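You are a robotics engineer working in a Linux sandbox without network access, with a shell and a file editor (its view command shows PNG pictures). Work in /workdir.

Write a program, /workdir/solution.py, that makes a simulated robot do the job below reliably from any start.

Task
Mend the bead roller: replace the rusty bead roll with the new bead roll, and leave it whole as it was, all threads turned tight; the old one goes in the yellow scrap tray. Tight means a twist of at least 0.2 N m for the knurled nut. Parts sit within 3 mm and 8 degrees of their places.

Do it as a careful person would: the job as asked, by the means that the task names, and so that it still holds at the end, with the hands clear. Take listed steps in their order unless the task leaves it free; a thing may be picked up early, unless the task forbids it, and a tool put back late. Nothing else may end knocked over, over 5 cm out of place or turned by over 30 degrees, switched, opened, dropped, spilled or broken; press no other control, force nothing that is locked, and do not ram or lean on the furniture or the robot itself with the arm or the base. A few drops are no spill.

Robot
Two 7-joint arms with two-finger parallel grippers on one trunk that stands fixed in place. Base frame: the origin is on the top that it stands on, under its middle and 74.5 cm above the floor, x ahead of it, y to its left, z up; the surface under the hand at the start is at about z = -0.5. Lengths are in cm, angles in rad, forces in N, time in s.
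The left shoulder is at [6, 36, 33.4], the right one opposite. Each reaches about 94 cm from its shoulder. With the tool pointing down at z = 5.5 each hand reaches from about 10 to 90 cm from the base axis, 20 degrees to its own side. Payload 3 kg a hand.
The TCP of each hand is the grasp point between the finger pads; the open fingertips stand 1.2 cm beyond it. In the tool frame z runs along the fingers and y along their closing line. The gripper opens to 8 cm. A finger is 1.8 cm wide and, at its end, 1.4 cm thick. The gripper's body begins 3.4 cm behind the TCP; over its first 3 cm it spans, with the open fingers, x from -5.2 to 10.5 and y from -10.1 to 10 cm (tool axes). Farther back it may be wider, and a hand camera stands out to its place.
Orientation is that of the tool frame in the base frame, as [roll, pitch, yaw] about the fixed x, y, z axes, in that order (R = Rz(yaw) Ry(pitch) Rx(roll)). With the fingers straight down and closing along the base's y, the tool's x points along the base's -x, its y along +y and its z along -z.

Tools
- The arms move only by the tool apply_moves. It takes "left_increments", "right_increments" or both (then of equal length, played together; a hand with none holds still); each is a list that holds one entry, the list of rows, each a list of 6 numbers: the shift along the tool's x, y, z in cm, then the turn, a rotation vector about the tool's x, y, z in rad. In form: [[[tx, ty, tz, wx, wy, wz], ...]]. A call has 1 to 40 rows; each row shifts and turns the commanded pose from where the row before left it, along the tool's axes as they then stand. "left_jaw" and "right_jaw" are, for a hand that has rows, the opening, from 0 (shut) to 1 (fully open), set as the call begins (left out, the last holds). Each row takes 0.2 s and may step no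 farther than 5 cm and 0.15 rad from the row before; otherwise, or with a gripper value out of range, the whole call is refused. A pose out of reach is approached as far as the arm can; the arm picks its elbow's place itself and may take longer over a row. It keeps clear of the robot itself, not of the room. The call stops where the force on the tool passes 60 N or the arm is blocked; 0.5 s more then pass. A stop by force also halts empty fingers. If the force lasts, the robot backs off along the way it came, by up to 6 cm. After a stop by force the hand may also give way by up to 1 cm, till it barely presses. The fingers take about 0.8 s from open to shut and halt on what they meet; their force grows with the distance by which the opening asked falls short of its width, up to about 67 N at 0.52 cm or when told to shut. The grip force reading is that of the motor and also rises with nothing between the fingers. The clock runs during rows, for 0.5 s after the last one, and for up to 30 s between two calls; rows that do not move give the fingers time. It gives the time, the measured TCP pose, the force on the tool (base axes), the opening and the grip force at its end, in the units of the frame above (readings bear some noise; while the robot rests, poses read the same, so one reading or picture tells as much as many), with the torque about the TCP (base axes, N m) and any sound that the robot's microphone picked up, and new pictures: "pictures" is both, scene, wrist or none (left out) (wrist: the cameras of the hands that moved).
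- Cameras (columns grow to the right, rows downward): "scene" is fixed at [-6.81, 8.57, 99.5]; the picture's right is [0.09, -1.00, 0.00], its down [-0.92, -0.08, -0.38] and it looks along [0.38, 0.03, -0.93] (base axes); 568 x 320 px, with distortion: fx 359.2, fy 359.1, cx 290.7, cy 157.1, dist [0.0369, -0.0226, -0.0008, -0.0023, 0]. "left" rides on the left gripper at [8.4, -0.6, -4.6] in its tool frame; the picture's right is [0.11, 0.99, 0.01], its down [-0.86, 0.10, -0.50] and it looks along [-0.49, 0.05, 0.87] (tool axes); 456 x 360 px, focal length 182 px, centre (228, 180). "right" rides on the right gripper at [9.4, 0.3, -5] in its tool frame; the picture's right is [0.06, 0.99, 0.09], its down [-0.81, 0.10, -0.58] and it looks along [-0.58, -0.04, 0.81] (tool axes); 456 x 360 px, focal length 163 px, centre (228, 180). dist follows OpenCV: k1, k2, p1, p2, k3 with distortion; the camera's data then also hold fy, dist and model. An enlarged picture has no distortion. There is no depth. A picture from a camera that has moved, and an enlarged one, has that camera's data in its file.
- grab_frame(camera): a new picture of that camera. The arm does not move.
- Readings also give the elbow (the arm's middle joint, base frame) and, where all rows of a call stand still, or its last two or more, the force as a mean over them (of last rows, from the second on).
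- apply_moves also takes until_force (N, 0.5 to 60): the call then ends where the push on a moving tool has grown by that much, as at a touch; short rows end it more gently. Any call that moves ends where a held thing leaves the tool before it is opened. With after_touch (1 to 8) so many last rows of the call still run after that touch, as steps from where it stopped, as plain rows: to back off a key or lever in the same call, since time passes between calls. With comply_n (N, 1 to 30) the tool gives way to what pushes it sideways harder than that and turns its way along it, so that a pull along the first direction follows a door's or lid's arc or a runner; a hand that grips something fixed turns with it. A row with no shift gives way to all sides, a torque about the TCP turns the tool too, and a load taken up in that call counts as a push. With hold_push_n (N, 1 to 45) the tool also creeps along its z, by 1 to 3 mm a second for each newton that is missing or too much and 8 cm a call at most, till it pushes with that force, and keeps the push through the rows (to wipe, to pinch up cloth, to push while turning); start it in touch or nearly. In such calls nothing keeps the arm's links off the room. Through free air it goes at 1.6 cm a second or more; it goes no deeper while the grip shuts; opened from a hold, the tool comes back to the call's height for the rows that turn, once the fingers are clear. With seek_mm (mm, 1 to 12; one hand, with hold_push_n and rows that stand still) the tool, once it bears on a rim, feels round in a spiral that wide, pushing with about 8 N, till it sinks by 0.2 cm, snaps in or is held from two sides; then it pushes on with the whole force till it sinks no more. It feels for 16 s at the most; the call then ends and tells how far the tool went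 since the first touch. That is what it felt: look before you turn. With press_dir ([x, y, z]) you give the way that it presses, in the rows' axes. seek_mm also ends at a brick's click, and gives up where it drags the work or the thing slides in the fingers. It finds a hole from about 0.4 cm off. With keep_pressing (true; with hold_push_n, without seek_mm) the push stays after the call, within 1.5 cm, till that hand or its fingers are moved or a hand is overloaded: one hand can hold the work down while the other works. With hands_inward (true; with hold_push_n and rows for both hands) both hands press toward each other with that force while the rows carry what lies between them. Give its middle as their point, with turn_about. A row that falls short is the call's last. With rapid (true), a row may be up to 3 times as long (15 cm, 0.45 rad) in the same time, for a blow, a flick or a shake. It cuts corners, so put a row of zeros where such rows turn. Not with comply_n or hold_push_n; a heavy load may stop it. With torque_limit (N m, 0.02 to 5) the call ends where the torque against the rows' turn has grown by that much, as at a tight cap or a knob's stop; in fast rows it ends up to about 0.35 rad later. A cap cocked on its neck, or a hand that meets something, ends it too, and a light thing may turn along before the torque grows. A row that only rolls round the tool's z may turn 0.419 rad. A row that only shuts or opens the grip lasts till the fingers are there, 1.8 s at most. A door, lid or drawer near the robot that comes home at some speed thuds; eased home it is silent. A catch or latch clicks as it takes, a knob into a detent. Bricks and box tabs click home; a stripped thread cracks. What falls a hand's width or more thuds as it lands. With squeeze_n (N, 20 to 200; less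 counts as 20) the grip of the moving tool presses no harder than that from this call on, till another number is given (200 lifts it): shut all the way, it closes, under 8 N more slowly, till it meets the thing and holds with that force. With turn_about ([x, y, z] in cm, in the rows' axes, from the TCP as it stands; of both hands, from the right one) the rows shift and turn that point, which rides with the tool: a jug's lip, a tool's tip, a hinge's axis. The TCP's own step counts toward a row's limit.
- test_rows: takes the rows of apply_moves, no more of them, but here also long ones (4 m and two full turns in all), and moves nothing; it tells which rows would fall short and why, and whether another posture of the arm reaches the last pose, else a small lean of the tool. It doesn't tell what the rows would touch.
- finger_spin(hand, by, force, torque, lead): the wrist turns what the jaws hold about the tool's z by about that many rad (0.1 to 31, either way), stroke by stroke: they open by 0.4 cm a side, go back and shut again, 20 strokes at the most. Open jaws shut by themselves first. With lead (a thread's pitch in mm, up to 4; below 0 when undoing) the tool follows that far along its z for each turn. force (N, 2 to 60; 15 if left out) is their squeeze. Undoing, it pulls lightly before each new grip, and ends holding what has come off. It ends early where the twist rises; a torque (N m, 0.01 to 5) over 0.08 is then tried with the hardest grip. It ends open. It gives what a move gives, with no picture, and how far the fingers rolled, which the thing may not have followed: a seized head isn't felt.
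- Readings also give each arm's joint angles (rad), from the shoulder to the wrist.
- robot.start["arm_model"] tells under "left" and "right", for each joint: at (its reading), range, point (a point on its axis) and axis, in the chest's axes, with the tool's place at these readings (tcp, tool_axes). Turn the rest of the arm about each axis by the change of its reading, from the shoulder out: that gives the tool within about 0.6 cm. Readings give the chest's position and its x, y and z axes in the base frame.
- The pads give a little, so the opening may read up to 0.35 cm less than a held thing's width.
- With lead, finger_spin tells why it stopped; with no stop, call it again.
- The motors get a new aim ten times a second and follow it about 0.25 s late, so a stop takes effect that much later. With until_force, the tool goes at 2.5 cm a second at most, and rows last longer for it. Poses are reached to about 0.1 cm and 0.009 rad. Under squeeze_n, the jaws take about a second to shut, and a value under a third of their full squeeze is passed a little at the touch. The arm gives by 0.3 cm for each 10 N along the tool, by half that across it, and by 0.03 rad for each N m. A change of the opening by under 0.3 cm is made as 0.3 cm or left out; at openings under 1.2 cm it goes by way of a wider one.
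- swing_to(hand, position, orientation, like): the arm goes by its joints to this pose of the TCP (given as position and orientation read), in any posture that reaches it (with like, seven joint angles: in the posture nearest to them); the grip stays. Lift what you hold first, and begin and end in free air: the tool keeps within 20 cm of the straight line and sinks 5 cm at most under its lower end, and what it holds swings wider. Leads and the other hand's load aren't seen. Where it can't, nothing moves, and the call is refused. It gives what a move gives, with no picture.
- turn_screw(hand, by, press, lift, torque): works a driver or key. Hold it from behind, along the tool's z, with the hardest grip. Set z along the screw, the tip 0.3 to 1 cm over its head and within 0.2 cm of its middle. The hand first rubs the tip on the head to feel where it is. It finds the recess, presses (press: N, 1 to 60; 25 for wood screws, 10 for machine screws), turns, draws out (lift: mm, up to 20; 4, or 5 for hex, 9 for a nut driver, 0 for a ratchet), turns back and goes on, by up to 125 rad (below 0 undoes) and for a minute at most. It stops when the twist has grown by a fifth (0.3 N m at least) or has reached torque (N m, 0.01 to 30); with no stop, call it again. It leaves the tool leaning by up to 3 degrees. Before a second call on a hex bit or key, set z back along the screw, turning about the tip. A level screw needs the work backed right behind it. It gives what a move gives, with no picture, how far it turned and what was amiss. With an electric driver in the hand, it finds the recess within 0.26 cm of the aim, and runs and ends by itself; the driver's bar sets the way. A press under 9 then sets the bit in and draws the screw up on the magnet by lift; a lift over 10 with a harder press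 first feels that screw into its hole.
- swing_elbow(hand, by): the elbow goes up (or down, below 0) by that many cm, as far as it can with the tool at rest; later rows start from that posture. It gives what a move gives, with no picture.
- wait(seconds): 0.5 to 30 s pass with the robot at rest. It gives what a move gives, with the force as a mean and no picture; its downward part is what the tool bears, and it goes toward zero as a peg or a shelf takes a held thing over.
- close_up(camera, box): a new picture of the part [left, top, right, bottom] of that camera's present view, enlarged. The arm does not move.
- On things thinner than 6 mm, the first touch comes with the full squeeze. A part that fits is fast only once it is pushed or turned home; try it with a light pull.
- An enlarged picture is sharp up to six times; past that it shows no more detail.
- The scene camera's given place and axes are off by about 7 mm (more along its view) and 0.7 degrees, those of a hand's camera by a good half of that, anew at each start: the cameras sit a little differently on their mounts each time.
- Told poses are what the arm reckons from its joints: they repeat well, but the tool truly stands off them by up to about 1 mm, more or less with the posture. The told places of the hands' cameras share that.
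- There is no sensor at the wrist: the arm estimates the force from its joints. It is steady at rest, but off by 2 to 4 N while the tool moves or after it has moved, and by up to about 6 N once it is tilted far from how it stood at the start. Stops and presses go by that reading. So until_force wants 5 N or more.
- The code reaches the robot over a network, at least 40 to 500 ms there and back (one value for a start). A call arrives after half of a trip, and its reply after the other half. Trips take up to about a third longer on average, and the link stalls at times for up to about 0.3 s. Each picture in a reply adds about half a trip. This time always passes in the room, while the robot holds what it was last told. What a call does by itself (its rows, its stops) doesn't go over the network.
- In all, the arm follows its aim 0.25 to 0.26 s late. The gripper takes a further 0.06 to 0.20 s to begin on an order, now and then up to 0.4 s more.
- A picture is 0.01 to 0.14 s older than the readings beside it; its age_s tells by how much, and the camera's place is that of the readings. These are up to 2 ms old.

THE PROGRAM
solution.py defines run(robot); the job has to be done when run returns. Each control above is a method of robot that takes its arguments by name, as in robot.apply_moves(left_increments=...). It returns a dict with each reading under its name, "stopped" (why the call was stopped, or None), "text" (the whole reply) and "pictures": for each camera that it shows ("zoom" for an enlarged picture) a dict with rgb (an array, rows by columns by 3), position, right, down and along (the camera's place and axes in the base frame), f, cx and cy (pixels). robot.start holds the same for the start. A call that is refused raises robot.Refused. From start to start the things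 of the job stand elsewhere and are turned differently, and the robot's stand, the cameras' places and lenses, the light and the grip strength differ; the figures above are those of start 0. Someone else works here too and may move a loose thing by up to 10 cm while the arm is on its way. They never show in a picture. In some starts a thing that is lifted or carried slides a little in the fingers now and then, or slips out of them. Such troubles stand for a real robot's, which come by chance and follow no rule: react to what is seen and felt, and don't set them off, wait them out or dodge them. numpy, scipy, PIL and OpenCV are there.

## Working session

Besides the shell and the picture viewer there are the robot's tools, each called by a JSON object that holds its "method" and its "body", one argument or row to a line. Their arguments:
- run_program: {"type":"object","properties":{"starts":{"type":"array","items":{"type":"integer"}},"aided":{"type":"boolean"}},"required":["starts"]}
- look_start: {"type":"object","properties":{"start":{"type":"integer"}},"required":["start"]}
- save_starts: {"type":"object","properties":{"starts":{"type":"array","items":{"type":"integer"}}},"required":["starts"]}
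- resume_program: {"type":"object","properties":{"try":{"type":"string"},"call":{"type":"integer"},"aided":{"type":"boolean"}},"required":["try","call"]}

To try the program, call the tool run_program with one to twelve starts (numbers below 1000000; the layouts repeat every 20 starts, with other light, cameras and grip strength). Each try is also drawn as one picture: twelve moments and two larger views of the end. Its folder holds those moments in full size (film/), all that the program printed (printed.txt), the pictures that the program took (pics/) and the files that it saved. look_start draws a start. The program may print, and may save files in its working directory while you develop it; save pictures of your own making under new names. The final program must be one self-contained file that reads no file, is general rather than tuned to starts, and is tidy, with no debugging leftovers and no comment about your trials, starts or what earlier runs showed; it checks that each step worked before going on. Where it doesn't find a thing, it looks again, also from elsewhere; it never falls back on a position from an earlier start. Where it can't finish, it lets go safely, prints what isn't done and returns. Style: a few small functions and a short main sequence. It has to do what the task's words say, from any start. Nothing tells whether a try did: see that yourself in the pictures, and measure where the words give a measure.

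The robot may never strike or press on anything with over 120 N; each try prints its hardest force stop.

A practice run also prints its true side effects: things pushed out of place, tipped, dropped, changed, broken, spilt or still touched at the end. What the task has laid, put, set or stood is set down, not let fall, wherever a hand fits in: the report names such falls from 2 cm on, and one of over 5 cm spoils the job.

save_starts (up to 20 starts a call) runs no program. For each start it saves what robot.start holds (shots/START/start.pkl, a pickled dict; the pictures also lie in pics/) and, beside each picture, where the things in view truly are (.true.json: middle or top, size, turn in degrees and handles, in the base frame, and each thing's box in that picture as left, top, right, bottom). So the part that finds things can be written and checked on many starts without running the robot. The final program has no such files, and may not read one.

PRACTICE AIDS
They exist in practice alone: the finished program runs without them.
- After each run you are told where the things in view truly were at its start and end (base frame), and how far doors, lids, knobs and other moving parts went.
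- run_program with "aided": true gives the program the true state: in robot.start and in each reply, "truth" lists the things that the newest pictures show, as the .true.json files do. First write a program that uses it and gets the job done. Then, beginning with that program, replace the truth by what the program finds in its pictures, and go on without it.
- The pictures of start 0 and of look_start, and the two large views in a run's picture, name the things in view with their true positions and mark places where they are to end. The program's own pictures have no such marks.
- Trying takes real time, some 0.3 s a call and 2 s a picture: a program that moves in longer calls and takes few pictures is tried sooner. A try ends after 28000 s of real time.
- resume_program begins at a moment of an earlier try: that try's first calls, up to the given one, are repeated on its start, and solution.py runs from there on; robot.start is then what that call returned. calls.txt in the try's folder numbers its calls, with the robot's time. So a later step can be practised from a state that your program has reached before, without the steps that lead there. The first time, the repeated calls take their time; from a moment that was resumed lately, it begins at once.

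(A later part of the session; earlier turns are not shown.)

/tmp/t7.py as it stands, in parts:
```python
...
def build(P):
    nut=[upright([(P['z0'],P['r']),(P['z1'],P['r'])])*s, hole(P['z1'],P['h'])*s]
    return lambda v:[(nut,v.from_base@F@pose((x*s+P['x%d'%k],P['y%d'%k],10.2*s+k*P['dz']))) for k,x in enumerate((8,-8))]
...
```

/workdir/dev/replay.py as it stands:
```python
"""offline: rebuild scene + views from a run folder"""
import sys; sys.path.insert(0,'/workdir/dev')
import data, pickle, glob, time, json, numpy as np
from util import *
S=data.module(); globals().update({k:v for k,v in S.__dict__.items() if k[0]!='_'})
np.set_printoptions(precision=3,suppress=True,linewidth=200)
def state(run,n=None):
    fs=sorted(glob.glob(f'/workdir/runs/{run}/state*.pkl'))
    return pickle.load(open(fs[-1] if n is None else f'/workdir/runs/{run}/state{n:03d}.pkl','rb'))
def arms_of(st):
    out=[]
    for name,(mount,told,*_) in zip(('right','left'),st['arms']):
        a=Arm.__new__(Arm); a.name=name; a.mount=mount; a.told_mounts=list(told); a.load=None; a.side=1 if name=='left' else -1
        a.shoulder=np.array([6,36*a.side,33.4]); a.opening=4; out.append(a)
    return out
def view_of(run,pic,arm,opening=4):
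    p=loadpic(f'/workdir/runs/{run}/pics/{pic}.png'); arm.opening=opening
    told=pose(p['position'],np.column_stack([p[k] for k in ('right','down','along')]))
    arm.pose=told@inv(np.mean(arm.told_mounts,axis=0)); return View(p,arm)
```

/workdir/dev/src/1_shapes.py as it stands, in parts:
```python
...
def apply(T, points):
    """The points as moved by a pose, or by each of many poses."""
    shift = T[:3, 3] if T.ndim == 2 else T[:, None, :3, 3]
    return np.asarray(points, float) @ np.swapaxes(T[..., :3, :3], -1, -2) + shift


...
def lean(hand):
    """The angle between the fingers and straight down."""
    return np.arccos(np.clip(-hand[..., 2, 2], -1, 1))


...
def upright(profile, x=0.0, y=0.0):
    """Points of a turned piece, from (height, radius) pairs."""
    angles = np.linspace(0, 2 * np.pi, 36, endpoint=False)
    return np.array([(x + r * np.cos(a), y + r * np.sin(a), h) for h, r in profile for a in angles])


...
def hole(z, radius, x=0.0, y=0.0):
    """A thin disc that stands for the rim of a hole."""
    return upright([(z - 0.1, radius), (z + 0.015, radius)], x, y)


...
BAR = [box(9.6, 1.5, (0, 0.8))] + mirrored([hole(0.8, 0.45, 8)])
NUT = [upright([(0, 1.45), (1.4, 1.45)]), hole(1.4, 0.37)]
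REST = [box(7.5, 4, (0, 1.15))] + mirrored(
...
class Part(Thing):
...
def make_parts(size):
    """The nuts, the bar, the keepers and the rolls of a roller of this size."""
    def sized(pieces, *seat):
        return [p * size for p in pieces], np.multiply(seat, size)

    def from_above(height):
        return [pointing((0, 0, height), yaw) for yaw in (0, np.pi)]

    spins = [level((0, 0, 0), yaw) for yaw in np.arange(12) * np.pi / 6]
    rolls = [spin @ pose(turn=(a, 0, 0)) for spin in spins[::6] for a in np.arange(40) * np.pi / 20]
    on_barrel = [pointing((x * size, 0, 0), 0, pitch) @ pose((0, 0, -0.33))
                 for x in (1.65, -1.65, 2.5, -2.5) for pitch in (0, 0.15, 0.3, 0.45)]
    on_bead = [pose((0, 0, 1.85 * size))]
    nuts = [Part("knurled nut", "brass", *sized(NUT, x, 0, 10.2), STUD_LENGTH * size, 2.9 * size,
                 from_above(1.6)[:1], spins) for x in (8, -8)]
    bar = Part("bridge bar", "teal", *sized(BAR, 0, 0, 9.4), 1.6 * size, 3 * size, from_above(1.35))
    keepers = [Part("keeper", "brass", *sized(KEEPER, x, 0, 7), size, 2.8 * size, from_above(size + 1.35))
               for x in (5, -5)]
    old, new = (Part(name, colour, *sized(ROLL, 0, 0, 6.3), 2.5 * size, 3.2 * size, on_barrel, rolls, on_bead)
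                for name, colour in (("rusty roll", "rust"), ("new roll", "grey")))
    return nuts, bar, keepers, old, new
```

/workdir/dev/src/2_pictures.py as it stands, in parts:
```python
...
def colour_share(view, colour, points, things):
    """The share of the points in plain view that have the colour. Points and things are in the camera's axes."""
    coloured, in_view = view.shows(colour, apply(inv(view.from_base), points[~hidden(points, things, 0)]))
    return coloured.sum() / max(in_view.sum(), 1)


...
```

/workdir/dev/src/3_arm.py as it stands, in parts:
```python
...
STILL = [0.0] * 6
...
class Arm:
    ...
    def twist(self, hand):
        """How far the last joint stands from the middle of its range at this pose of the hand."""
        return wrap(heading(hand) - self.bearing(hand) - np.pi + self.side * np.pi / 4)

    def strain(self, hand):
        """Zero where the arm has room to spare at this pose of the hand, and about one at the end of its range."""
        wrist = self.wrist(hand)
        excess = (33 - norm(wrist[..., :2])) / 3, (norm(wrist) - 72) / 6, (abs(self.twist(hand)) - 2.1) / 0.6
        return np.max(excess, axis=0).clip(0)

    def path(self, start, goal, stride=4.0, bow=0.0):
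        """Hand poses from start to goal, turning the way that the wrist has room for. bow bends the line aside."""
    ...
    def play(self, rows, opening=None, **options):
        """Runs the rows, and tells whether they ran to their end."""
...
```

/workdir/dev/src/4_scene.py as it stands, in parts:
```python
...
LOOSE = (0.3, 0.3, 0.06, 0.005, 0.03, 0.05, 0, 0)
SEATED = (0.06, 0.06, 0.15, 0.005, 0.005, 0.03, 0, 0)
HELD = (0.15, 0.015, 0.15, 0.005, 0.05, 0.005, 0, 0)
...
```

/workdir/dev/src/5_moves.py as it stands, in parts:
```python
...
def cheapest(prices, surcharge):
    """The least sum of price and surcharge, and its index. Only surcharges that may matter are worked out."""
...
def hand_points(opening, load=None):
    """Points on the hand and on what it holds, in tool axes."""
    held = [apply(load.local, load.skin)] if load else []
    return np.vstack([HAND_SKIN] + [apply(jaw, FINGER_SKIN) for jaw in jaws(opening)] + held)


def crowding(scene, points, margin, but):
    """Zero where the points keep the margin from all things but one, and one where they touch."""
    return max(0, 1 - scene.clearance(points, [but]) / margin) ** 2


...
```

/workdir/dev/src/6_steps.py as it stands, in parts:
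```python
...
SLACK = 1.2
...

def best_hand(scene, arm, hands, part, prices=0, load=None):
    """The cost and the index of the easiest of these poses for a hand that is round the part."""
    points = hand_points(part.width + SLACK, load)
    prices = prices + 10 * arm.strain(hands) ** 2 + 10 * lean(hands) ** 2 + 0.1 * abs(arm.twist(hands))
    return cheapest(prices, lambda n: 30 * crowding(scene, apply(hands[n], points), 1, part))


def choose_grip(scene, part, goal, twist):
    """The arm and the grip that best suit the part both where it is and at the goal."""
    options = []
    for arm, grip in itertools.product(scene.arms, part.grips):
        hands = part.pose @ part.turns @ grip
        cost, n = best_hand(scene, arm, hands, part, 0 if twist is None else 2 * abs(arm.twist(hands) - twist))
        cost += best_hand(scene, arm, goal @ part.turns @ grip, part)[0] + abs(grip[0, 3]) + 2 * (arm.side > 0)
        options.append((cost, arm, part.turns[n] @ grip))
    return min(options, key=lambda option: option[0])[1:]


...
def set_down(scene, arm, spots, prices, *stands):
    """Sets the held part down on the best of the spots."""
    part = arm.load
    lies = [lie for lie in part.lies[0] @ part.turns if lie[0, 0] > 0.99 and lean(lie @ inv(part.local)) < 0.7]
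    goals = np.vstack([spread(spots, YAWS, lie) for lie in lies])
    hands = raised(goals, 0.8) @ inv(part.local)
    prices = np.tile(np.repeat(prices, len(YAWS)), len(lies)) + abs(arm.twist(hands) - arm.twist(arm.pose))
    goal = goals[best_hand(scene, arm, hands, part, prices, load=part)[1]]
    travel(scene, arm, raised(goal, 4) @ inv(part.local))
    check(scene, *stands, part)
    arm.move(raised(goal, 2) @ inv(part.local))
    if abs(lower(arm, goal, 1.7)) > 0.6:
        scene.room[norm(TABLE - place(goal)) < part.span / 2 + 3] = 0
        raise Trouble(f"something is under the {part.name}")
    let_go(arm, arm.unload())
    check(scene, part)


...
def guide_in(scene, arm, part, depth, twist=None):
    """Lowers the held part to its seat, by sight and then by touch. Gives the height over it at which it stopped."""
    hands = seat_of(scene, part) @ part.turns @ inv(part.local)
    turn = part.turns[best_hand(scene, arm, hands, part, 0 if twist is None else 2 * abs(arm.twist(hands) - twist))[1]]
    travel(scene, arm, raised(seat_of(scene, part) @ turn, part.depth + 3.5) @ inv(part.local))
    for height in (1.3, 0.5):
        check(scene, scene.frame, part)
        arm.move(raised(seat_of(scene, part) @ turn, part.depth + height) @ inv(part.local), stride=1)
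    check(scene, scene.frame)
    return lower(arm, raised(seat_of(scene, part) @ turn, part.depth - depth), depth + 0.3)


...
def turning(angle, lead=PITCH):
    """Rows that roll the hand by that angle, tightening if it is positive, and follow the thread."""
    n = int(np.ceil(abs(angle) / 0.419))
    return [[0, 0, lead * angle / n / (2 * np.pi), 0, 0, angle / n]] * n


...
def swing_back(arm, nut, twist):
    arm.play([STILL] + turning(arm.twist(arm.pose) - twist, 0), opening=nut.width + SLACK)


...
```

View /tmp/a.png

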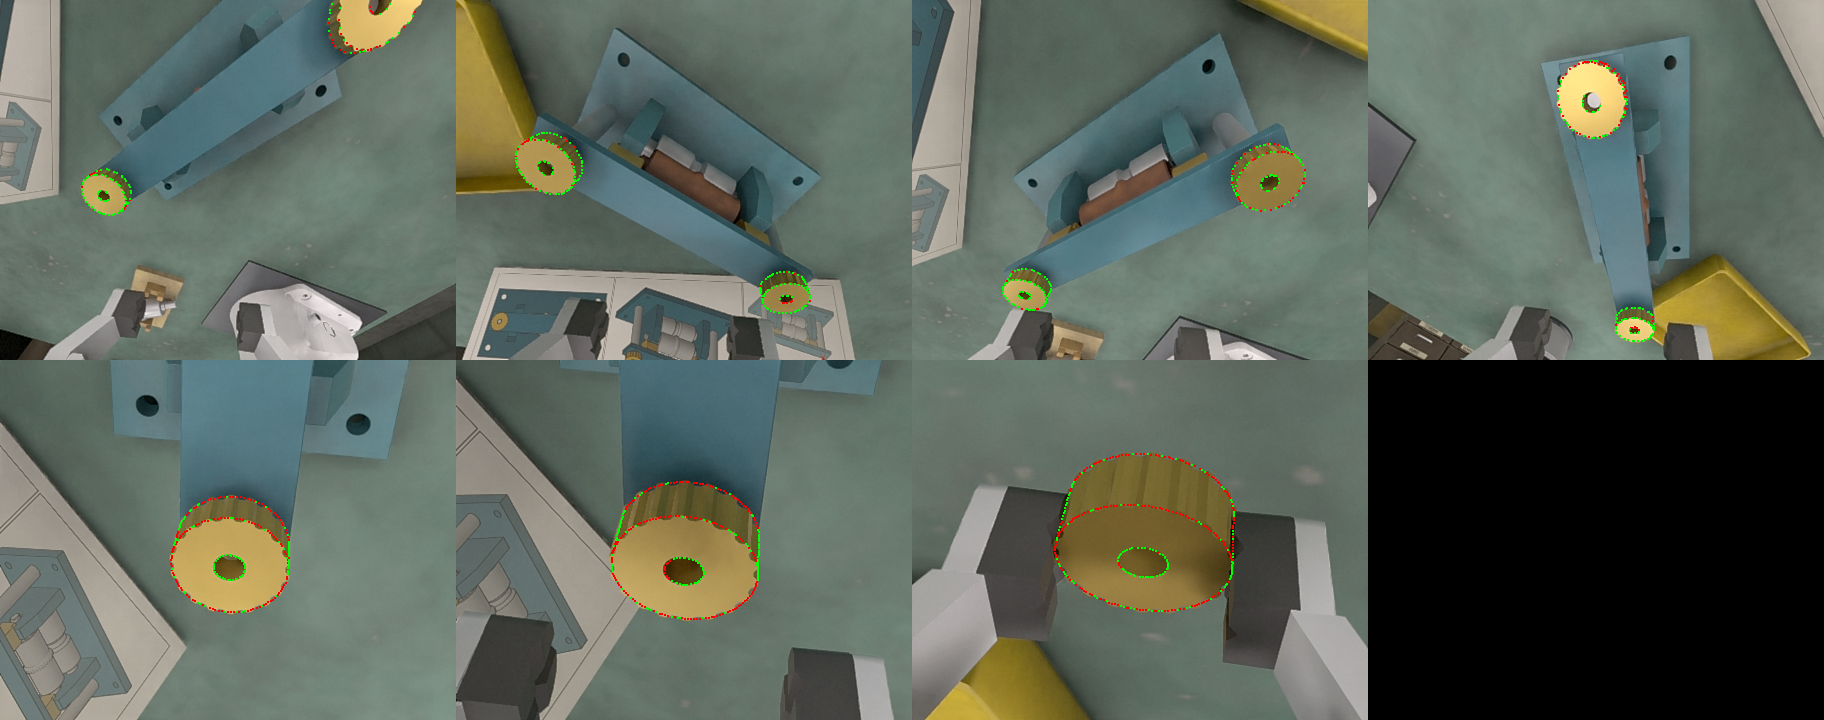

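```bash
cd /workdir && cat > /tmp/e.py <<'EOF'
import sys; sys.path.insert(0,'dev'); from edit import *
rep('1_shapes.py','NUT = [upright([(0, 1.45), (1.4, 1.45)]), hole(1.4, 0.37)]','NUT = [upright([(0.4, 1.46), (1.4, 1.46)]), upright([(0, 0.8), (0.4, 0.8)]), hole(1.4, 0.4)]')
rep('1_shapes.py','from_above(1.6)[:1]','from_above(1.55)[:1]')
rep('2_pictures.py','coloured.sum() / max(in_view.sum(), 1)','(coloured.sum() + 2) / (in_view.sum() + 2)')
rep('4_scene.py','SEATED = (0.06, 0.06,','SEATED = (0.03, 0.03,')
rep('6_steps.py','points), 1, part))','points), 0.8, part))')
sub('6_steps.py','def best_hand(','def choose_grip','''def best_hand(scene, arm, hands, part, twist=None, prices=0, load=None):
    """The cost and the index of the easiest of these poses for a hand round the part, with the twist if one is given."""
    points = hand_points(part.width + SLACK, load)
    prices = prices + 10 * arm.strain(hands) ** 2 + 10 * lean(hands) ** 2
    prices += 0.1 * abs(arm.twist(hands)) if twist is None else 8 * abs(arm.twist(hands) - twist)
    return cheapest(prices, lambda n: 30 * crowding(scene, apply(hands[n], points), 0.8, part))


''')
rep('6_steps.py','best_hand(scene, arm, hands, part, 0 if twist is None else 2 * abs(arm.twist(hands) - twist))\n','best_hand(scene, arm, hands, part, twist)\n')
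rep('6_steps.py','best_hand(scene, arm, hands, part, 0 if twist is None else 2 * abs(arm.twist(hands) - twist))[1]','best_hand(scene, arm, hands, part, twist)[1]')
rep('6_steps.py','hands, part, prices, load=part)','hands, part, prices=prices, load=part)')
rep('6_steps.py','''    arm.play([STILL] + turning(arm.twist(arm.pose) - twist, 0), opening=nut.width + SLACK)''','''    arm.play([STILL] + turning(float(arm.twist(arm.pose) - twist), 0), opening=nut.width + SLACK)''')
EOF
python3 /tmp/e.py; python3 dev/build.py debug
```

```text
1187 lines
```

{"method": "run_program", "body": {
  "starts": [0,1,2,3],
  "aided": true
}}

```text
start 0: the program ran to its end; ended at 389 s after 194 calls; force stops 0; side effects: none; picture: runs/014_start0/film.png
truly, at the start (base frame, cm): bead roller frame middle [28.7, 10.1, 5.0], turned -125.0 degrees; new bead roll middle [27.6, 41.7, 2.5], turned 37.0 degrees; bridge bar middle [28.7, 10.1, 9.2], turned -125.0 degrees; bearing keeper middle [31.6, 14.1, 7.6], turned -125.0 degrees; knurled nut middle [33.3, 16.6, 10.4], turned -103.0 degrees; knurled nut middle [24.2, 3.6, 10.4], turned -163.0 degrees; rusty bead roll middle [28.7, 10.1, 5.7], turned -125.0 degrees; yellow scrap tray top [23.7, -13.0, -0.1], turned -87.0 degrees; bead roller leaflet middle [52.5, 5.5, 12.8], turned -91.0 degrees; roll rest middle [26.8, 41.9, 1.3], turned -88.0 degrees
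truly, at the end (base frame, cm): bead roller frame middle [30.0, 9.2, 5.0], turned -124.0 degrees; new bead roll middle [27.6, 41.7, 2.5], turned 37.0 degrees; bridge bar middle [51.1, -33.0, -0.1], turned -180.0 degrees; bearing keeper middle [39.0, -42.0, 0.7], turned 165.0 degrees; bearing keeper middle [48.1, -42.0, 0.7], turned 166.0 degrees; knurled nut middle [39.0, -29.9, 0.2], turned -159.0 degrees; knurled nut middle [48.0, -30.0, 0.2], turned 143.0 degrees; rusty bead roll middle [30.0, 9.1, 5.7], turned -124.0 degrees; yellow scrap tray top [23.7, -13.0, -0.1], turned -87.0 degrees; roll rest middle [26.8, 41.9, 1.3], turned -88.0 degrees; shop rag middle [56.0, 88.4, 16.6], its own corners [[51.5, 95.3, 15.8], [58.5, 96.0, 15.8], [68.1, 86.3, 18.4], [51.2, 76.6, 16.0]], 53% lying open; scrap tray middle [23.7, -13.0, 1.1], turned -87.0 degrees; orange t-shirt middle [21.2, 81.5, 3.6], its own corners (two of the hem, then the upper outer ends) [[10.3, 82.2, 0.3], [23.0, 82.6, -0.3], [11.0, 71.7, 0.6], [13.9, 88.7, -0.4]], the middle of its top edge [32.9, 78.8, 0.1], 13% lying open
Trying again: the rusty roll was not where it had been.
Trying again: the fingers met something on their way to the rusty roll.
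Trying again: the rusty roll was not where it had been.
Trying again: the rusty roll was not where it had been.
Trying again: the rusty roll was not where it had been.
Giving up: the bead roller was not where it had been. Not done: scrap (rusty roll), fit (new roll), fit (keeper), fit (keeper), fit (bridge bar), start thread (knurled nut), tighten (knurled nut), start thread (knurled nut), tighten (knurled nut).
clock 389 calls 194 pics 68 real 543 cpu 50

start 1: the program ran to its end; ended at 685 s after 356 calls; force stops 0; side effects: none; picture: runs/014_start1/film.png
truly, at the start (base frame, cm): bead roller frame middle [22.5, 11.0, 5.3], turned -125.0 degrees; new bead roll middle [32.1, 36.6, 2.8], turned 157.0 degrees; bridge bar middle [22.5, 11.0, 9.6], turned -125.0 degrees; bearing keeper middle [25.4, 15.1, 8.0], turned -125.0 degrees; bearing keeper middle [19.7, 6.9, 8.0], turned -125.0 degrees; knurled nut middle [27.1, 17.6, 10.9], turned -169.0 degrees; knurled nut middle [18.0, 4.4, 10.9], turned -111.0 degrees; rusty bead roll middle [22.5, 11.0, 6.1], turned -125.0 degrees; yellow scrap tray top [22.3, -15.7, 0.2], turned -111.0 degrees; bead roller leaflet middle [51.7, 9.4, 13.1], turned -92.0 degrees; roll rest middle [32.9, 38.7, 1.6], turned -96.0 degrees
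truly, at the end (base frame, cm): bead roller frame middle [22.3, 10.9, 5.3], turned -124.0 degrees; new bead roll middle [22.4, 10.9, 6.1], turned -124.0 degrees; bridge bar middle [22.3, 11.0, 9.6], turned -124.0 degrees; bearing keeper middle [25.2, 15.0, 8.0], turned -124.0 degrees; bearing keeper middle [19.5, 6.8, 8.0], turned -124.0 degrees; knurled nut middle [26.8, 17.5, 10.7], turned 102.0 degrees; knurled nut middle [17.8, 4.3, 10.7], turned 166.0 degrees; rusty bead roll middle [22.4, -15.6, 2.1], turned -136.0 degrees; yellow scrap tray top [22.4, -15.7, 0.2], turned -111.0 degrees; roll rest middle [32.9, 38.7, 1.6], turned -96.0 degrees; scrap tray middle [22.4, -15.7, 1.4], turned -111.0 degrees
The bead roller is mended.
clock 684 calls 356 pics 117 real 983 cpu 45

start 2: the program ran to its end; ended at 640 s after 351 calls; force stops 1, the hardest at 104 N; side effects: none; picture: runs/014_start2/film.png
truly, at the start (base frame, cm): bead roller frame middle [21.3, 1.1, 5.2], turned -82.0 degrees; new bead roll middle [23.5, 33.4, 2.8], turned -167.0 degrees; bridge bar middle [21.3, 1.1, 9.3], turned -82.0 degrees; knurled nut middle [20.2, 8.6, 10.5], turned 79.0 degrees; knurled nut middle [22.4, -6.5, 10.4], turned 39.0 degrees; rusty bead roll middle [21.3, 1.1, 6.0], turned -82.0 degrees; yellow scrap tray top [28.1, -27.1, 0.3], turned -112.0 degrees; bead roller leaflet middle [51.5, 12.4, 13.2], turned -85.0 degrees; scrap tray middle [28.1, -27.1, 1.4], turned -112.0 degrees
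truly, at the end (base frame, cm): bead roller frame middle [21.3, 0.9, 5.2], turned -82.0 degrees; new bead roll middle [21.3, 0.9, 5.9], turned 98.0 degrees; bridge bar middle [21.3, 1.0, 9.3], turned -83.0 degrees; bearing keeper middle [22.0, -3.8, 7.7], turned -82.0 degrees; knurled nut middle [20.3, 8.5, 10.4], turned 148.0 degrees; knurled nut middle [22.3, -6.6, 10.4], turned 174.0 degrees; rusty bead roll middle [28.2, -27.1, 2.1], turned -90.0 degrees; yellow scrap tray top [28.1, -27.1, 0.3], turned -112.0 degrees; shop rag middle [42.6, 83.1, 17.0], its own corners [[37.1, 89.2, 16.2], [43.9, 90.9, 16.3], [54.8, 82.7, 18.8], [39.5, 70.7, 16.4]], 53% lying open; scrap tray middle [28.1, -27.1, 1.4], turned -112.0 degrees; roll rest middle [22.7, 34.3, 1.7], turned -81.0 degrees; orange t-shirt middle [9.1, 71.2, 4.1], its own corners (two of the hem, then the upper outer ends) [[-1.8, 70.3, 0.7], [10.7, 72.6, 0.1], [0.4, 60.1, 1.0], [0.8, 77.3, 0.1]], the middle of its top edge [21.1, 70.3, 0.5], 13% lying open
Trying again: the keeper was not where it had been.
The bead roller is mended.
clock 640 calls 351 pics 123 real 933 cpu 38

start 3: the program ran to its end; ended at 767 s after 377 calls; force stops 0; side effects: none; picture: runs/014_start3/film.png
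truly, at the start (base frame, cm): bead roller frame middle [28.9, 21.4, 4.7], turned -115.0 degrees; new bead roll middle [28.5, 47.1, 2.2], turned 152.0 degrees; bridge bar middle [28.9, 21.4, 8.9], turned -115.0 degrees; bearing keeper middle [30.9, 25.8, 7.3], turned -115.0 degrees; bearing keeper middle [26.8, 16.9, 7.3], turned -115.0 degrees; knurled nut middle [32.2, 28.5, 10.0], turned -115.0 degrees; knurled nut middle [25.6, 14.3, 10.0], turned -115.0 degrees; rusty bead roll middle [28.9, 21.4, 5.4], turned -115.0 degrees; yellow scrap tray top [33.1, -11.4, -0.3], turned -88.0 degrees; bead roller leaflet middle [56.7, 19.9, 12.5], turned -92.0 degrees; roll rest middle [27.7, 45.9, 1.0], turned -93.0 degrees
truly, at the end (base frame, cm): bead roller frame middle [28.9, 21.2, 4.7], turned -115.0 degrees; new bead roll middle [28.8, 21.3, 5.4], turned -115.0 degrees; bridge bar middle [28.9, 21.3, 8.9], turned -115.0 degrees; bearing keeper middle [30.9, 25.7, 7.3], turned -115.0 degrees; bearing keeper middle [26.8, 16.8, 7.3], turned -115.0 degrees; knurled nut middle [32.2, 28.3, 10.0], turned 125.0 degrees; knurled nut middle [25.5, 14.1, 10.0], turned 134.0 degrees; rusty bead roll middle [32.8, -11.1, 1.5], turned -134.0 degrees; yellow scrap tray top [33.1, -11.4, -0.3], turned -88.0 degrees; roll rest middle [27.7, 45.9, 1.0], turned -93.0 degrees; scrap tray middle [33.1, -11.4, 0.8], turned -88.0 degrees
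The bead roller is mended.
clock 767 calls 377 pics 117 real 1111 cpu 37
```

```bash
cd /workdir; sed -n '/> scrap/,$p' runs/014_start0/log.txt | sed 's/ q \[[^]]*\]//' | cut -c1-200 | head -60; echo; grep -n -B8 -A12 -i "passed\|60 N\|104" runs/014_start2/log.txt | grep -v "^.*m104" | cut -c1-330 | tail -40
```

```text
 308.6 158  > scrap rusty roll
 308.6 158   > reach_for rusty roll
 308.6 158    grip right [27.87  8.82  5.95] in part [-1.57  0.    0.33] lean 0.15 twist -0.94 strain 0.00 clear 0.92 2.3s
 316.2 159    . apply_ r 14 {'right_jaw': 0.54} [28.67  9.62 13.01] F [ 1.4 -0.9  0.7] Mz -0.08 w 4.3  
 316.2 160    m035 bead roller OK - sc [0.91 0.8 ] d [ 0.   -0.01 -0.01] [0.0, 0.0, -0.001] ERR [ 0.08 -0.01 -0.17] yaw -0 tilt 0/0 0.1s
 316.2 160    m036 rusty roll NO bead  sc [0.8 0.2] d [0. 0. 0.] [0.0, 0.0, 0.0] ERR [ 0.08 -0.11 -0.09] yaw -0 tilt 11/0 0.0s
 316.2 160    m037 rusty roll NO bead  sc [0.79 0.22] d [0. 0. 0.] [0.0, 0.0, 0.0] ERR [ 0.08 -0.11 -0.09] yaw -0 tilt 11/0 0.0s
 316.2 160    > find rusty roll
 318.9 161     . apply_ r 3  [28.63  9.66 25.07] F [ 0.7 -0.7 -0.7] Mz -0.21 w 4.3  
 318.9 163     m038 rusty roll OK - sc [0.48 1.  ] d [-0.3  -0.15  0.03] [-0.0, -0.001, 0.038] ERR [ 0.4   0.36 -3.24] yaw -4 tilt 11/0 0.1s
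 318.9 163    !! TROUBLE the rusty roll was not where it had been
 318.9 163  > scrap rusty roll
 318.9 163   > reach_for rusty roll
 318.9 163    grip right [30.19 11.75  2.78] in part [ 1.62 -0.1   0.31] lean 0.31 twist 2.27 strain 0.28 clear 0.10 4.9s
 331.2 164    . apply_ r 25 {'right_jaw': 0.54} [31.79 10.46  9.38] F [1.4 0.1 0.4] Mz -0.06 w 4.3  
 331.2 165    m039 bead roller OK - sc [0.79 0.54] d [-0.05  0.06  0.01] [0.0, 0.0, 0.001] ERR [ 0.03  0.05 -0.16] yaw -0 tilt 0/0 0.1s
 331.2 165    m040 rusty roll OK - sc [0.55 0.5 ] d [ 0.07  0.09 -0.01] [0.0, -0.007, 0.045] ERR [ 0.47  0.44 -3.24] yaw -1 tilt 11/0 0.0s
 332.7 166    . apply_ r 1  [30.69 11.5   5.7 ] F [-5.5  2.7  1.7] Mz -0.31 w 4.35  
 332.7 167    m041 bead roller OK - sc [0.83 0.53] d [ 0.08 -0.01  0.02] [0.0, 0.0, -0.008] ERR [ 0.01  0.03 -0.14] yaw -1 tilt 0/0 0.1s
 332.7 167    m042 rusty roll OK - sc [0.72 0.67] d [ 0.17 -0.27 -0.  ] [-0.0, -0.006, -0.009] ERR [ 0.54  0.37 -3.25] yaw -2 tilt 100/1 0.0s
 334.6 168    . apply_ r 6 {'until_force': 8} [30.84 11.35  5.46] F [ 0.5 -0.4  0.6] Mz -0.13 w 4.3 stopped in row 2 (right hand): the force on the tool changed by as much as was asked; the commanded 
 335.8 169    . apply_ r 2  [32.07 10.35 10.25] F [ 1.4  0.1 -1.2] Mz -0.06 w 4.3  
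 335.8 169    !! TROUBLE the fingers met something on their way to the rusty roll
 335.8 169  > scrap rusty roll
 335.8 169   > reach_for rusty roll
 335.8 169    grip right [30.35 11.64  2.8 ] in part [ 1.62 -0.05  0.33] lean 0.16 twist 2.25 strain 0.25 clear 0.10 4.9s
 342.3 170    . apply_ r 4 {'right_jaw': 0.54} [31.11 10.93  9.64] F [0.8 0.4 0.3] Mz 0.01 w 4.3  
 342.3 171    m043 bead roller OK - sc [0.81 0.51] d [ 0.29 -0.2  -0.  ] [0.0, 0.0, -0.014] ERR [-0.    0.03 -0.14] yaw -0 tilt 0/0 0.1s
 342.3 171    m044 rusty roll OK - sc [0.39 1.  ] d [-0.04 -0.07  0.01] [0.001, -0.006, 0.04] ERR [ 0.2   0.5  -3.24] yaw 2 tilt 101/1 0.0s
 343.8 172    . apply_ r 1  [30.62 11.29  5.83] F [ 1.6 -2.2  0.5] Mz -0.12 w 4.3  
 343.8 173    m045 bead roller OK - sc [0.83 0.51] d [-0.01 -0.02  0.01] [0.0, 0.0, -0.003] ERR [-0.02  0.01 -0.13] yaw -1 tilt 0/0 0.1s
 343.8 173    m046 rusty roll NO - sc [0.   0.33] d [0. 0. 0.] [-0.0, 0.0, 0.0] ERR [ 0.2   0.5  -3.24] yaw 2 tilt 101/1 0.0s
 343.8 173    m047 rusty roll NO - sc [0.   0.25] d [0. 0. 0.] [-0.0, 0.0, 0.0] ERR [ 0.2   0.5  -3.24] yaw 2 tilt 101/1 0.0s
 343.8 173    > find rusty roll
 346.1 174     . apply_ r 4  [30.65 11.27 17.83] F [ 0.3  0.2 -2. ] Mz -0.16 w 4.3  
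 346.1 176     m048 rusty roll OK - sc [0.62 0.95] d [0.16 0.13 0.01] [0.0, -0.008, 0.068] ERR [-1.35 -0.78 -3.23] yaw -1 tilt 101/0 0.1s
 346.1 176    !! TROUBLE the rusty roll was not where it had been
 346.1 176  > scrap rusty roll
 346.1 176   > reach_for rusty roll
 346.1 176    grip right [26.77  7.8   2.81] in part [ 1.57 -0.05  0.32] lean 0.22 twist -1.06 strain 0.00 clear -0.03 5.6s
 359.2 177    . apply_ r 26 {'right_jaw': 0.54} [26.58  9.4   9.6 ] F [-0.1 -2.7  2.4] Mz 0.02 w 4.3  
 359.2 178    m049 bead roller OK - sc [0.83 0.48] d [ 0.02 -0.06 -0.02] [0.0, 0.0, 0.001] ERR [-0.   -0.05 -0.16] yaw -0 tilt 0/0 0.1s
 359.2 178    m050 rusty roll NO - sc [0.19 0.11] d [0. 0. 0.] [-0.0, 0.0, -0.0] ERR [-1.35 -0.78 -3.23] yaw -1 tilt 101/0 0.0s
 359.2 178    m051 rusty roll NO - sc [0.47 0.23] d [0. 0. 0.] [-0.0, 0.0, -0.0] ERR [-1.35 -0.78 -3.23] yaw -1 tilt 101/0 0.0s
 359.2 178    > find rusty roll
 361.4 179     . apply_ r 4  [26.55  9.4  21.65] F [ 1.4 -1.1 -1.2] Mz -0.09 w 4.3  
 361.4 181     m052 rusty roll OK - sc [0.55 0.96] d [0.14 0.01 0.01] [0.0, -0.021, -0.021] ERR [ 1.14  0.32 -3.25] yaw -1 tilt 101/1 0.1s
 361.4 181    !! TROUBLE the rusty roll was not where it had been
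 361.4 181  > scrap rusty roll
 361.4 181   > reach_for rusty roll
 361.4 181    grip right [28.84  8.1   2.72] in part [-2.45 -0.1   0.31] lean 0.32 twist -0.83 strain 0.00 clear -0.08 5.2s
 369.9 182    . apply_ r 7 {'right_jaw': 0.54} [30.52  6.67  9.39] F [ 2.5 -0.5  0.7] Mz 0.09 w 4.3  
 369.9 183    m053 bead roller OK - sc [0.76 0.58] d [-0.03  0.05  0.  ] [0.0, 0.0, 0.002] ERR [-0.03  0.   -0.16] yaw -0 tilt 0/0 0.1s
 369.9 183    m054 rusty roll OK - sc [0.54 0.35] d [ 0.19 -0.1   0.  ] [0.0, -0.0, 0.023] ERR [ 1.33  0.22 -3.24] yaw 0 tilt 101/1 0.0s
 371.4 184    . apply_ r 1  [29.43  7.62  5.81] F [-2.6  5.2  4.6] Mz 0.06 w 4.38  
 371.4 185    m055 bead roller NO - sc [0.25 0.49] d [0. 0. 0.] [0.0, 0.0, -0.0] ERR [-0.93  0.7  -0.16] yaw -2 tilt 0/0 0.1s
 371.4 185    m056 bead roller OK - sc [0.32 0.53] d [-0.5   0.27 -0.02] [0.0, 0.0, 0.012] ERR [-1.44  0.97 -0.17] yaw -2 tilt 0/0 0.1s
 371.4 185    m057 rusty roll NO - sc [0.08 0.07] d [0. 0. 0.] [-0.0, -0.0, -0.0] ERR [ 0.43  0.92 -3.24] yaw -2 tilt 157/1 0.0s
 371.4 185    m058 rusty roll NO - sc [0.14 0.04] d [0. 0. 0.] [-0.0, -0.0, -0.0] ERR [ 0.43  0.92 -3.24] yaw -2 tilt 157/1 0.0s
 371.4 185    > find rusty roll

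300- 371.8 224    . apply_ r 3  [22.08 -3.64 10.92] F [ 1.2  0.1 -0.2] Mz 0.09 w 2.6 q [-0.3  -0.36  1.6   2.79  0.82  0.49 -1.18]  
301- 371.8 225    m070 bead roller OK - sc [0.88 0.66] d [-0.   -0.01  0.01] [0.0, 0.0, -0.0] ERR [ 0.08  0.02 -0.15] yaw 0 tilt 0/0 0.1s
302- 371.8 226    m071 keeper OK right sc [0.94 1.  ] d [-0.02 -0.   -0.01] [0.001, -0.009, -0.001] ERR [-0.02 -0.02 -0.13] yaw 0 tilt 1/1 0.1s
303- 373.3 227    . apply_ r 1  [22.05 -3.59 10.12] F [ 1.   0.2 -0.2] Mz 0.06 w 2.6 q [-0.39 -0.35  1.69  2.78  0.82  0.47 -1.17]  
304- 373.3 228    m072 bead roller OK - sc [0.88 0.68] d [ 0.01 -0.   -0.01] [0.0, 0.0, -0.0] ERR [ 0.09  0.01 -0.16] yaw 0 tilt 0/0 0.1s
305- 373.3 228    > lower right
306: 375.9 229     . apply_ r 13 {'until_force': 6} [21.99 -3.6   8.88] F [-1.   1.3 -1.3] Mz 0.03 w 2.6 q [-0.52 -0.34  1.84  2.77  0.86  0.43 -1.2 ] stopped in row 9 (right hand): the force on the tool passed its limit at 104 N (the readings are from after the stop); the commanded pose is now the m 
307- 375.9 229     = lower 0.215
308- 375.9 229    = guide_in 0.215
309- 377.8 230   . apply_ r 3 {'right_jaw': 0.48} [22.02 -3.55 12.85] F [ 0.4 -0.9  0.5] Mz 0.0 w 3.89 q [-0.14 -0.4   1.42  2.79  0.78  0.57 -1.14]  
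310- 377.8 231   m073 bead roller OK - sc [0.9  0.67] d [0.02 0.03 0.  ] [0.0, 0.0, -0.0] ERR [ 0.11 -0.06 -0.15] yaw 0 tilt 0/0 0.1s
311- 377.8 232   m074 keeper OK bead  sc [0.84 0.89] d [-0.04 -0.01 -0.22] [0.001, -0.003, 0.004] ERR [ 0.04  0.01 -0.1 ] yaw 0 tilt 0/0 0.1s
312- 377.8 232  > fit bridge bar
313- 377.8 232   > reach_for bridge bar
314- 377.8 232    grip right [ 54.   -38.98   1.14] in part [0.   0.   1.35] lean 0.01 twist -0.19 strain 0.00 clear 0.78 0.0s
315- 382.4 233    . apply_ r 15 {'right_jaw': 0.51} [ 53.85 -39.04   8.07] F [ 0.8  0.5 -0.3] Mz 0.15 w 3.89 q [-0.92  0.43  0.77  2.42 -0.66  0.48 -0.13]  
316- 382.4 234    m075 bridge bar OK - sc [0.98 1.  ] d [ 0.   -0.01 -0.03] [-0.0, -0.002, 0.0] ERR [ 0.01  0.01 -0.16] yaw 0 tilt 0/1 0.1s
317- 383.5 235    . apply_ r 1  [ 54.06 -39.01   4.14] F [ 1.2 -0.2 -0.1] Mz 0.12 w 3.89 q [-0.83  0.54  0.65  2.38 -0.8   0.43 -0.04]  
318- 383.5 236    m076 bridge bar OK - sc [0.99 1.  ] d [-0.03  0.04  0.01] [-0.0, 0.001, 0.0] ERR [-0.02  0.05 -0.15] yaw 0 tilt 0/1 0.1s
--
427- 542.5 319    . apply_ r 1  [22.32 -6.6  11.79] F [  3.4  -1.8 -10.1] Mz -0.17 w 2.74 q [-0.17 -0.57  1.49  2.84  1.07  0.67  0.3 ]  
428- 543.3 320    . apply_ r 1  [22.31 -6.6  11.79] F [ 2.3 -4.3  3. ] Mz -0.16 w 2.74 q [-0.17 -0.57  1.48  2.84  1.07  0.67  0.3 ]  
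429- 543.3 320    = holds_fast 1
430- 545.3 321   . apply_ r 3 {'right_jaw': 0.49} [22.32 -6.54 15.83] F [ 0.5  0.7 -0.9] Mz -0.24 w 3.95 q [-0.01 -0.69  1.27  2.84  0.98  0.83  0.35]  
431- 545.3 321  > tighten knurled nut
432- 545.3 321   > reach_for knurled nut
433- 545.3 321    grip right [22.46 -6.52 11.68] in part [0.   0.   1.55] lean 0.00 twist 1.96 strain 0.00 clear 0.99 0.0s
434- 551.4 322    . apply_ r 27 {'right_jaw': 0.49} [22.37 -6.46 18.81] F [1.4 0.  0.4] Mz -0.27 w 3.95 q [ 0.61 -0.43  0.53  2.89  0.35  0.66 -3.  ]  
436- 551.4 324    m105 knurled nut OK bead  sc [0.9 1. ] d [0.03 0.01 0.12] [0.0, 0.001, 0.002] ERR [ 0.02  0.02 -0.08] yaw 7 tilt 0/0 0.1s
437- 552.9 325    . apply_ r 2  [22.4  -6.57 14.75] F [0.4 0.  0.7] Mz 0.21 w 3.95 q [ 0.58 -0.28  0.56  2.91  0.33  0.49 -2.97]  
438- 552.9 326    m106 bead roller OK - sc [0.89 0.73] d [-0.01  0.03  0.01] [0.0, 0.0, -0.001] ERR [ 0.08 -0.05 -0.14] yaw -0 tilt 0/0 0.1s
439- 552.9 327    m107 knurled nut OK bead  sc [0.86 1.  ] d [ 0.01 -0.01 -0.02] [-0.0, -0.0, 0.002] ERR [ 0.01  0.05 -0.08] yaw 7 tilt 0/0 0.1s
440- 555.2 328    . apply_ r 6 {'until_force': 8} [22.39 -6.57 11.78] F [0.6 1.1 0.5] Mz 0.07 w 3.95 q [ 0.53 -0.15  0.6   2.92  0.24  0.35 -2.9 ]  
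441- 559.0 329   . apply_ r 10 {'squeeze_n': 20, 'torque_limit': 0.3, 'right_jaw': 0.0} [22.4  -6.6  11.67] F [2.6 1.  0.6] Mz 0.12 w 2.8 q [-0.06 -0.32  1.31  2.88  0.76  0.46  0.51]  
442- 561.8 330   . apply_ r 10 {'right_jaw': 0.49} [22.45 -6.62 11.65] F [-0.2  0.   0. ] Mz -0.03 w 4.0 q [ 0.56 -0.14  0.57  2.92  0.22  0.35 -2.84]  
443- 565.5 331   . apply_ r 10 {'squeeze_n': 20, 'torque_limit': 0.3, 'right_jaw': 0.0} [22.39 -6.6  11.58] F [-1.3 -1.2  1.7] Mz 0.09 w 2.8 q [-0.07 -0.32  1.32  2.88  0.76  0.46  0.58]  
444- 568.8 332   . apply_ r 10 {'right_jaw': 0.49} [22.46 -6.59 11.6 ] F [1.1 0.3 0.6] Mz -0.09 w 4.0 q [ 0.55 -0.14  0.58  2.92  0.22  0.34 -2.83]  
445- 572.8 333   . apply_ r 10 {'squeeze_n': 20, 'torque_limit': 0.3, 'right_jaw': 0.0} [22.38 -6.6  11.48] F [-3.1  0.8  1.6] Mz 0.0 w 2.8 q [-0.06 -0.3   1.31  2.88  0.74  0.45  0.59]  
446- 575.6 334   . apply_ r 10 {'right_jaw': 0.49} [22.43 -6.59 11.48] F [1.7 0.  0.7] Mz -0.02 w 4.0 q [ 0.55 -0.14  0.58  2.92  0.21  0.34 -2.83]  
447- 579.0 335   . apply_ r 10 {'squeeze_n': 20, 'torque_limit': 0.3, 'right_jaw': 0.0} [22.41 -6.6  11.41] F [0.7 1.5 0.5] Mz 0.01 w 2.8 q [-0.06 -0.29  1.31  2.88  0.72  0.43  0.6 ]  
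```

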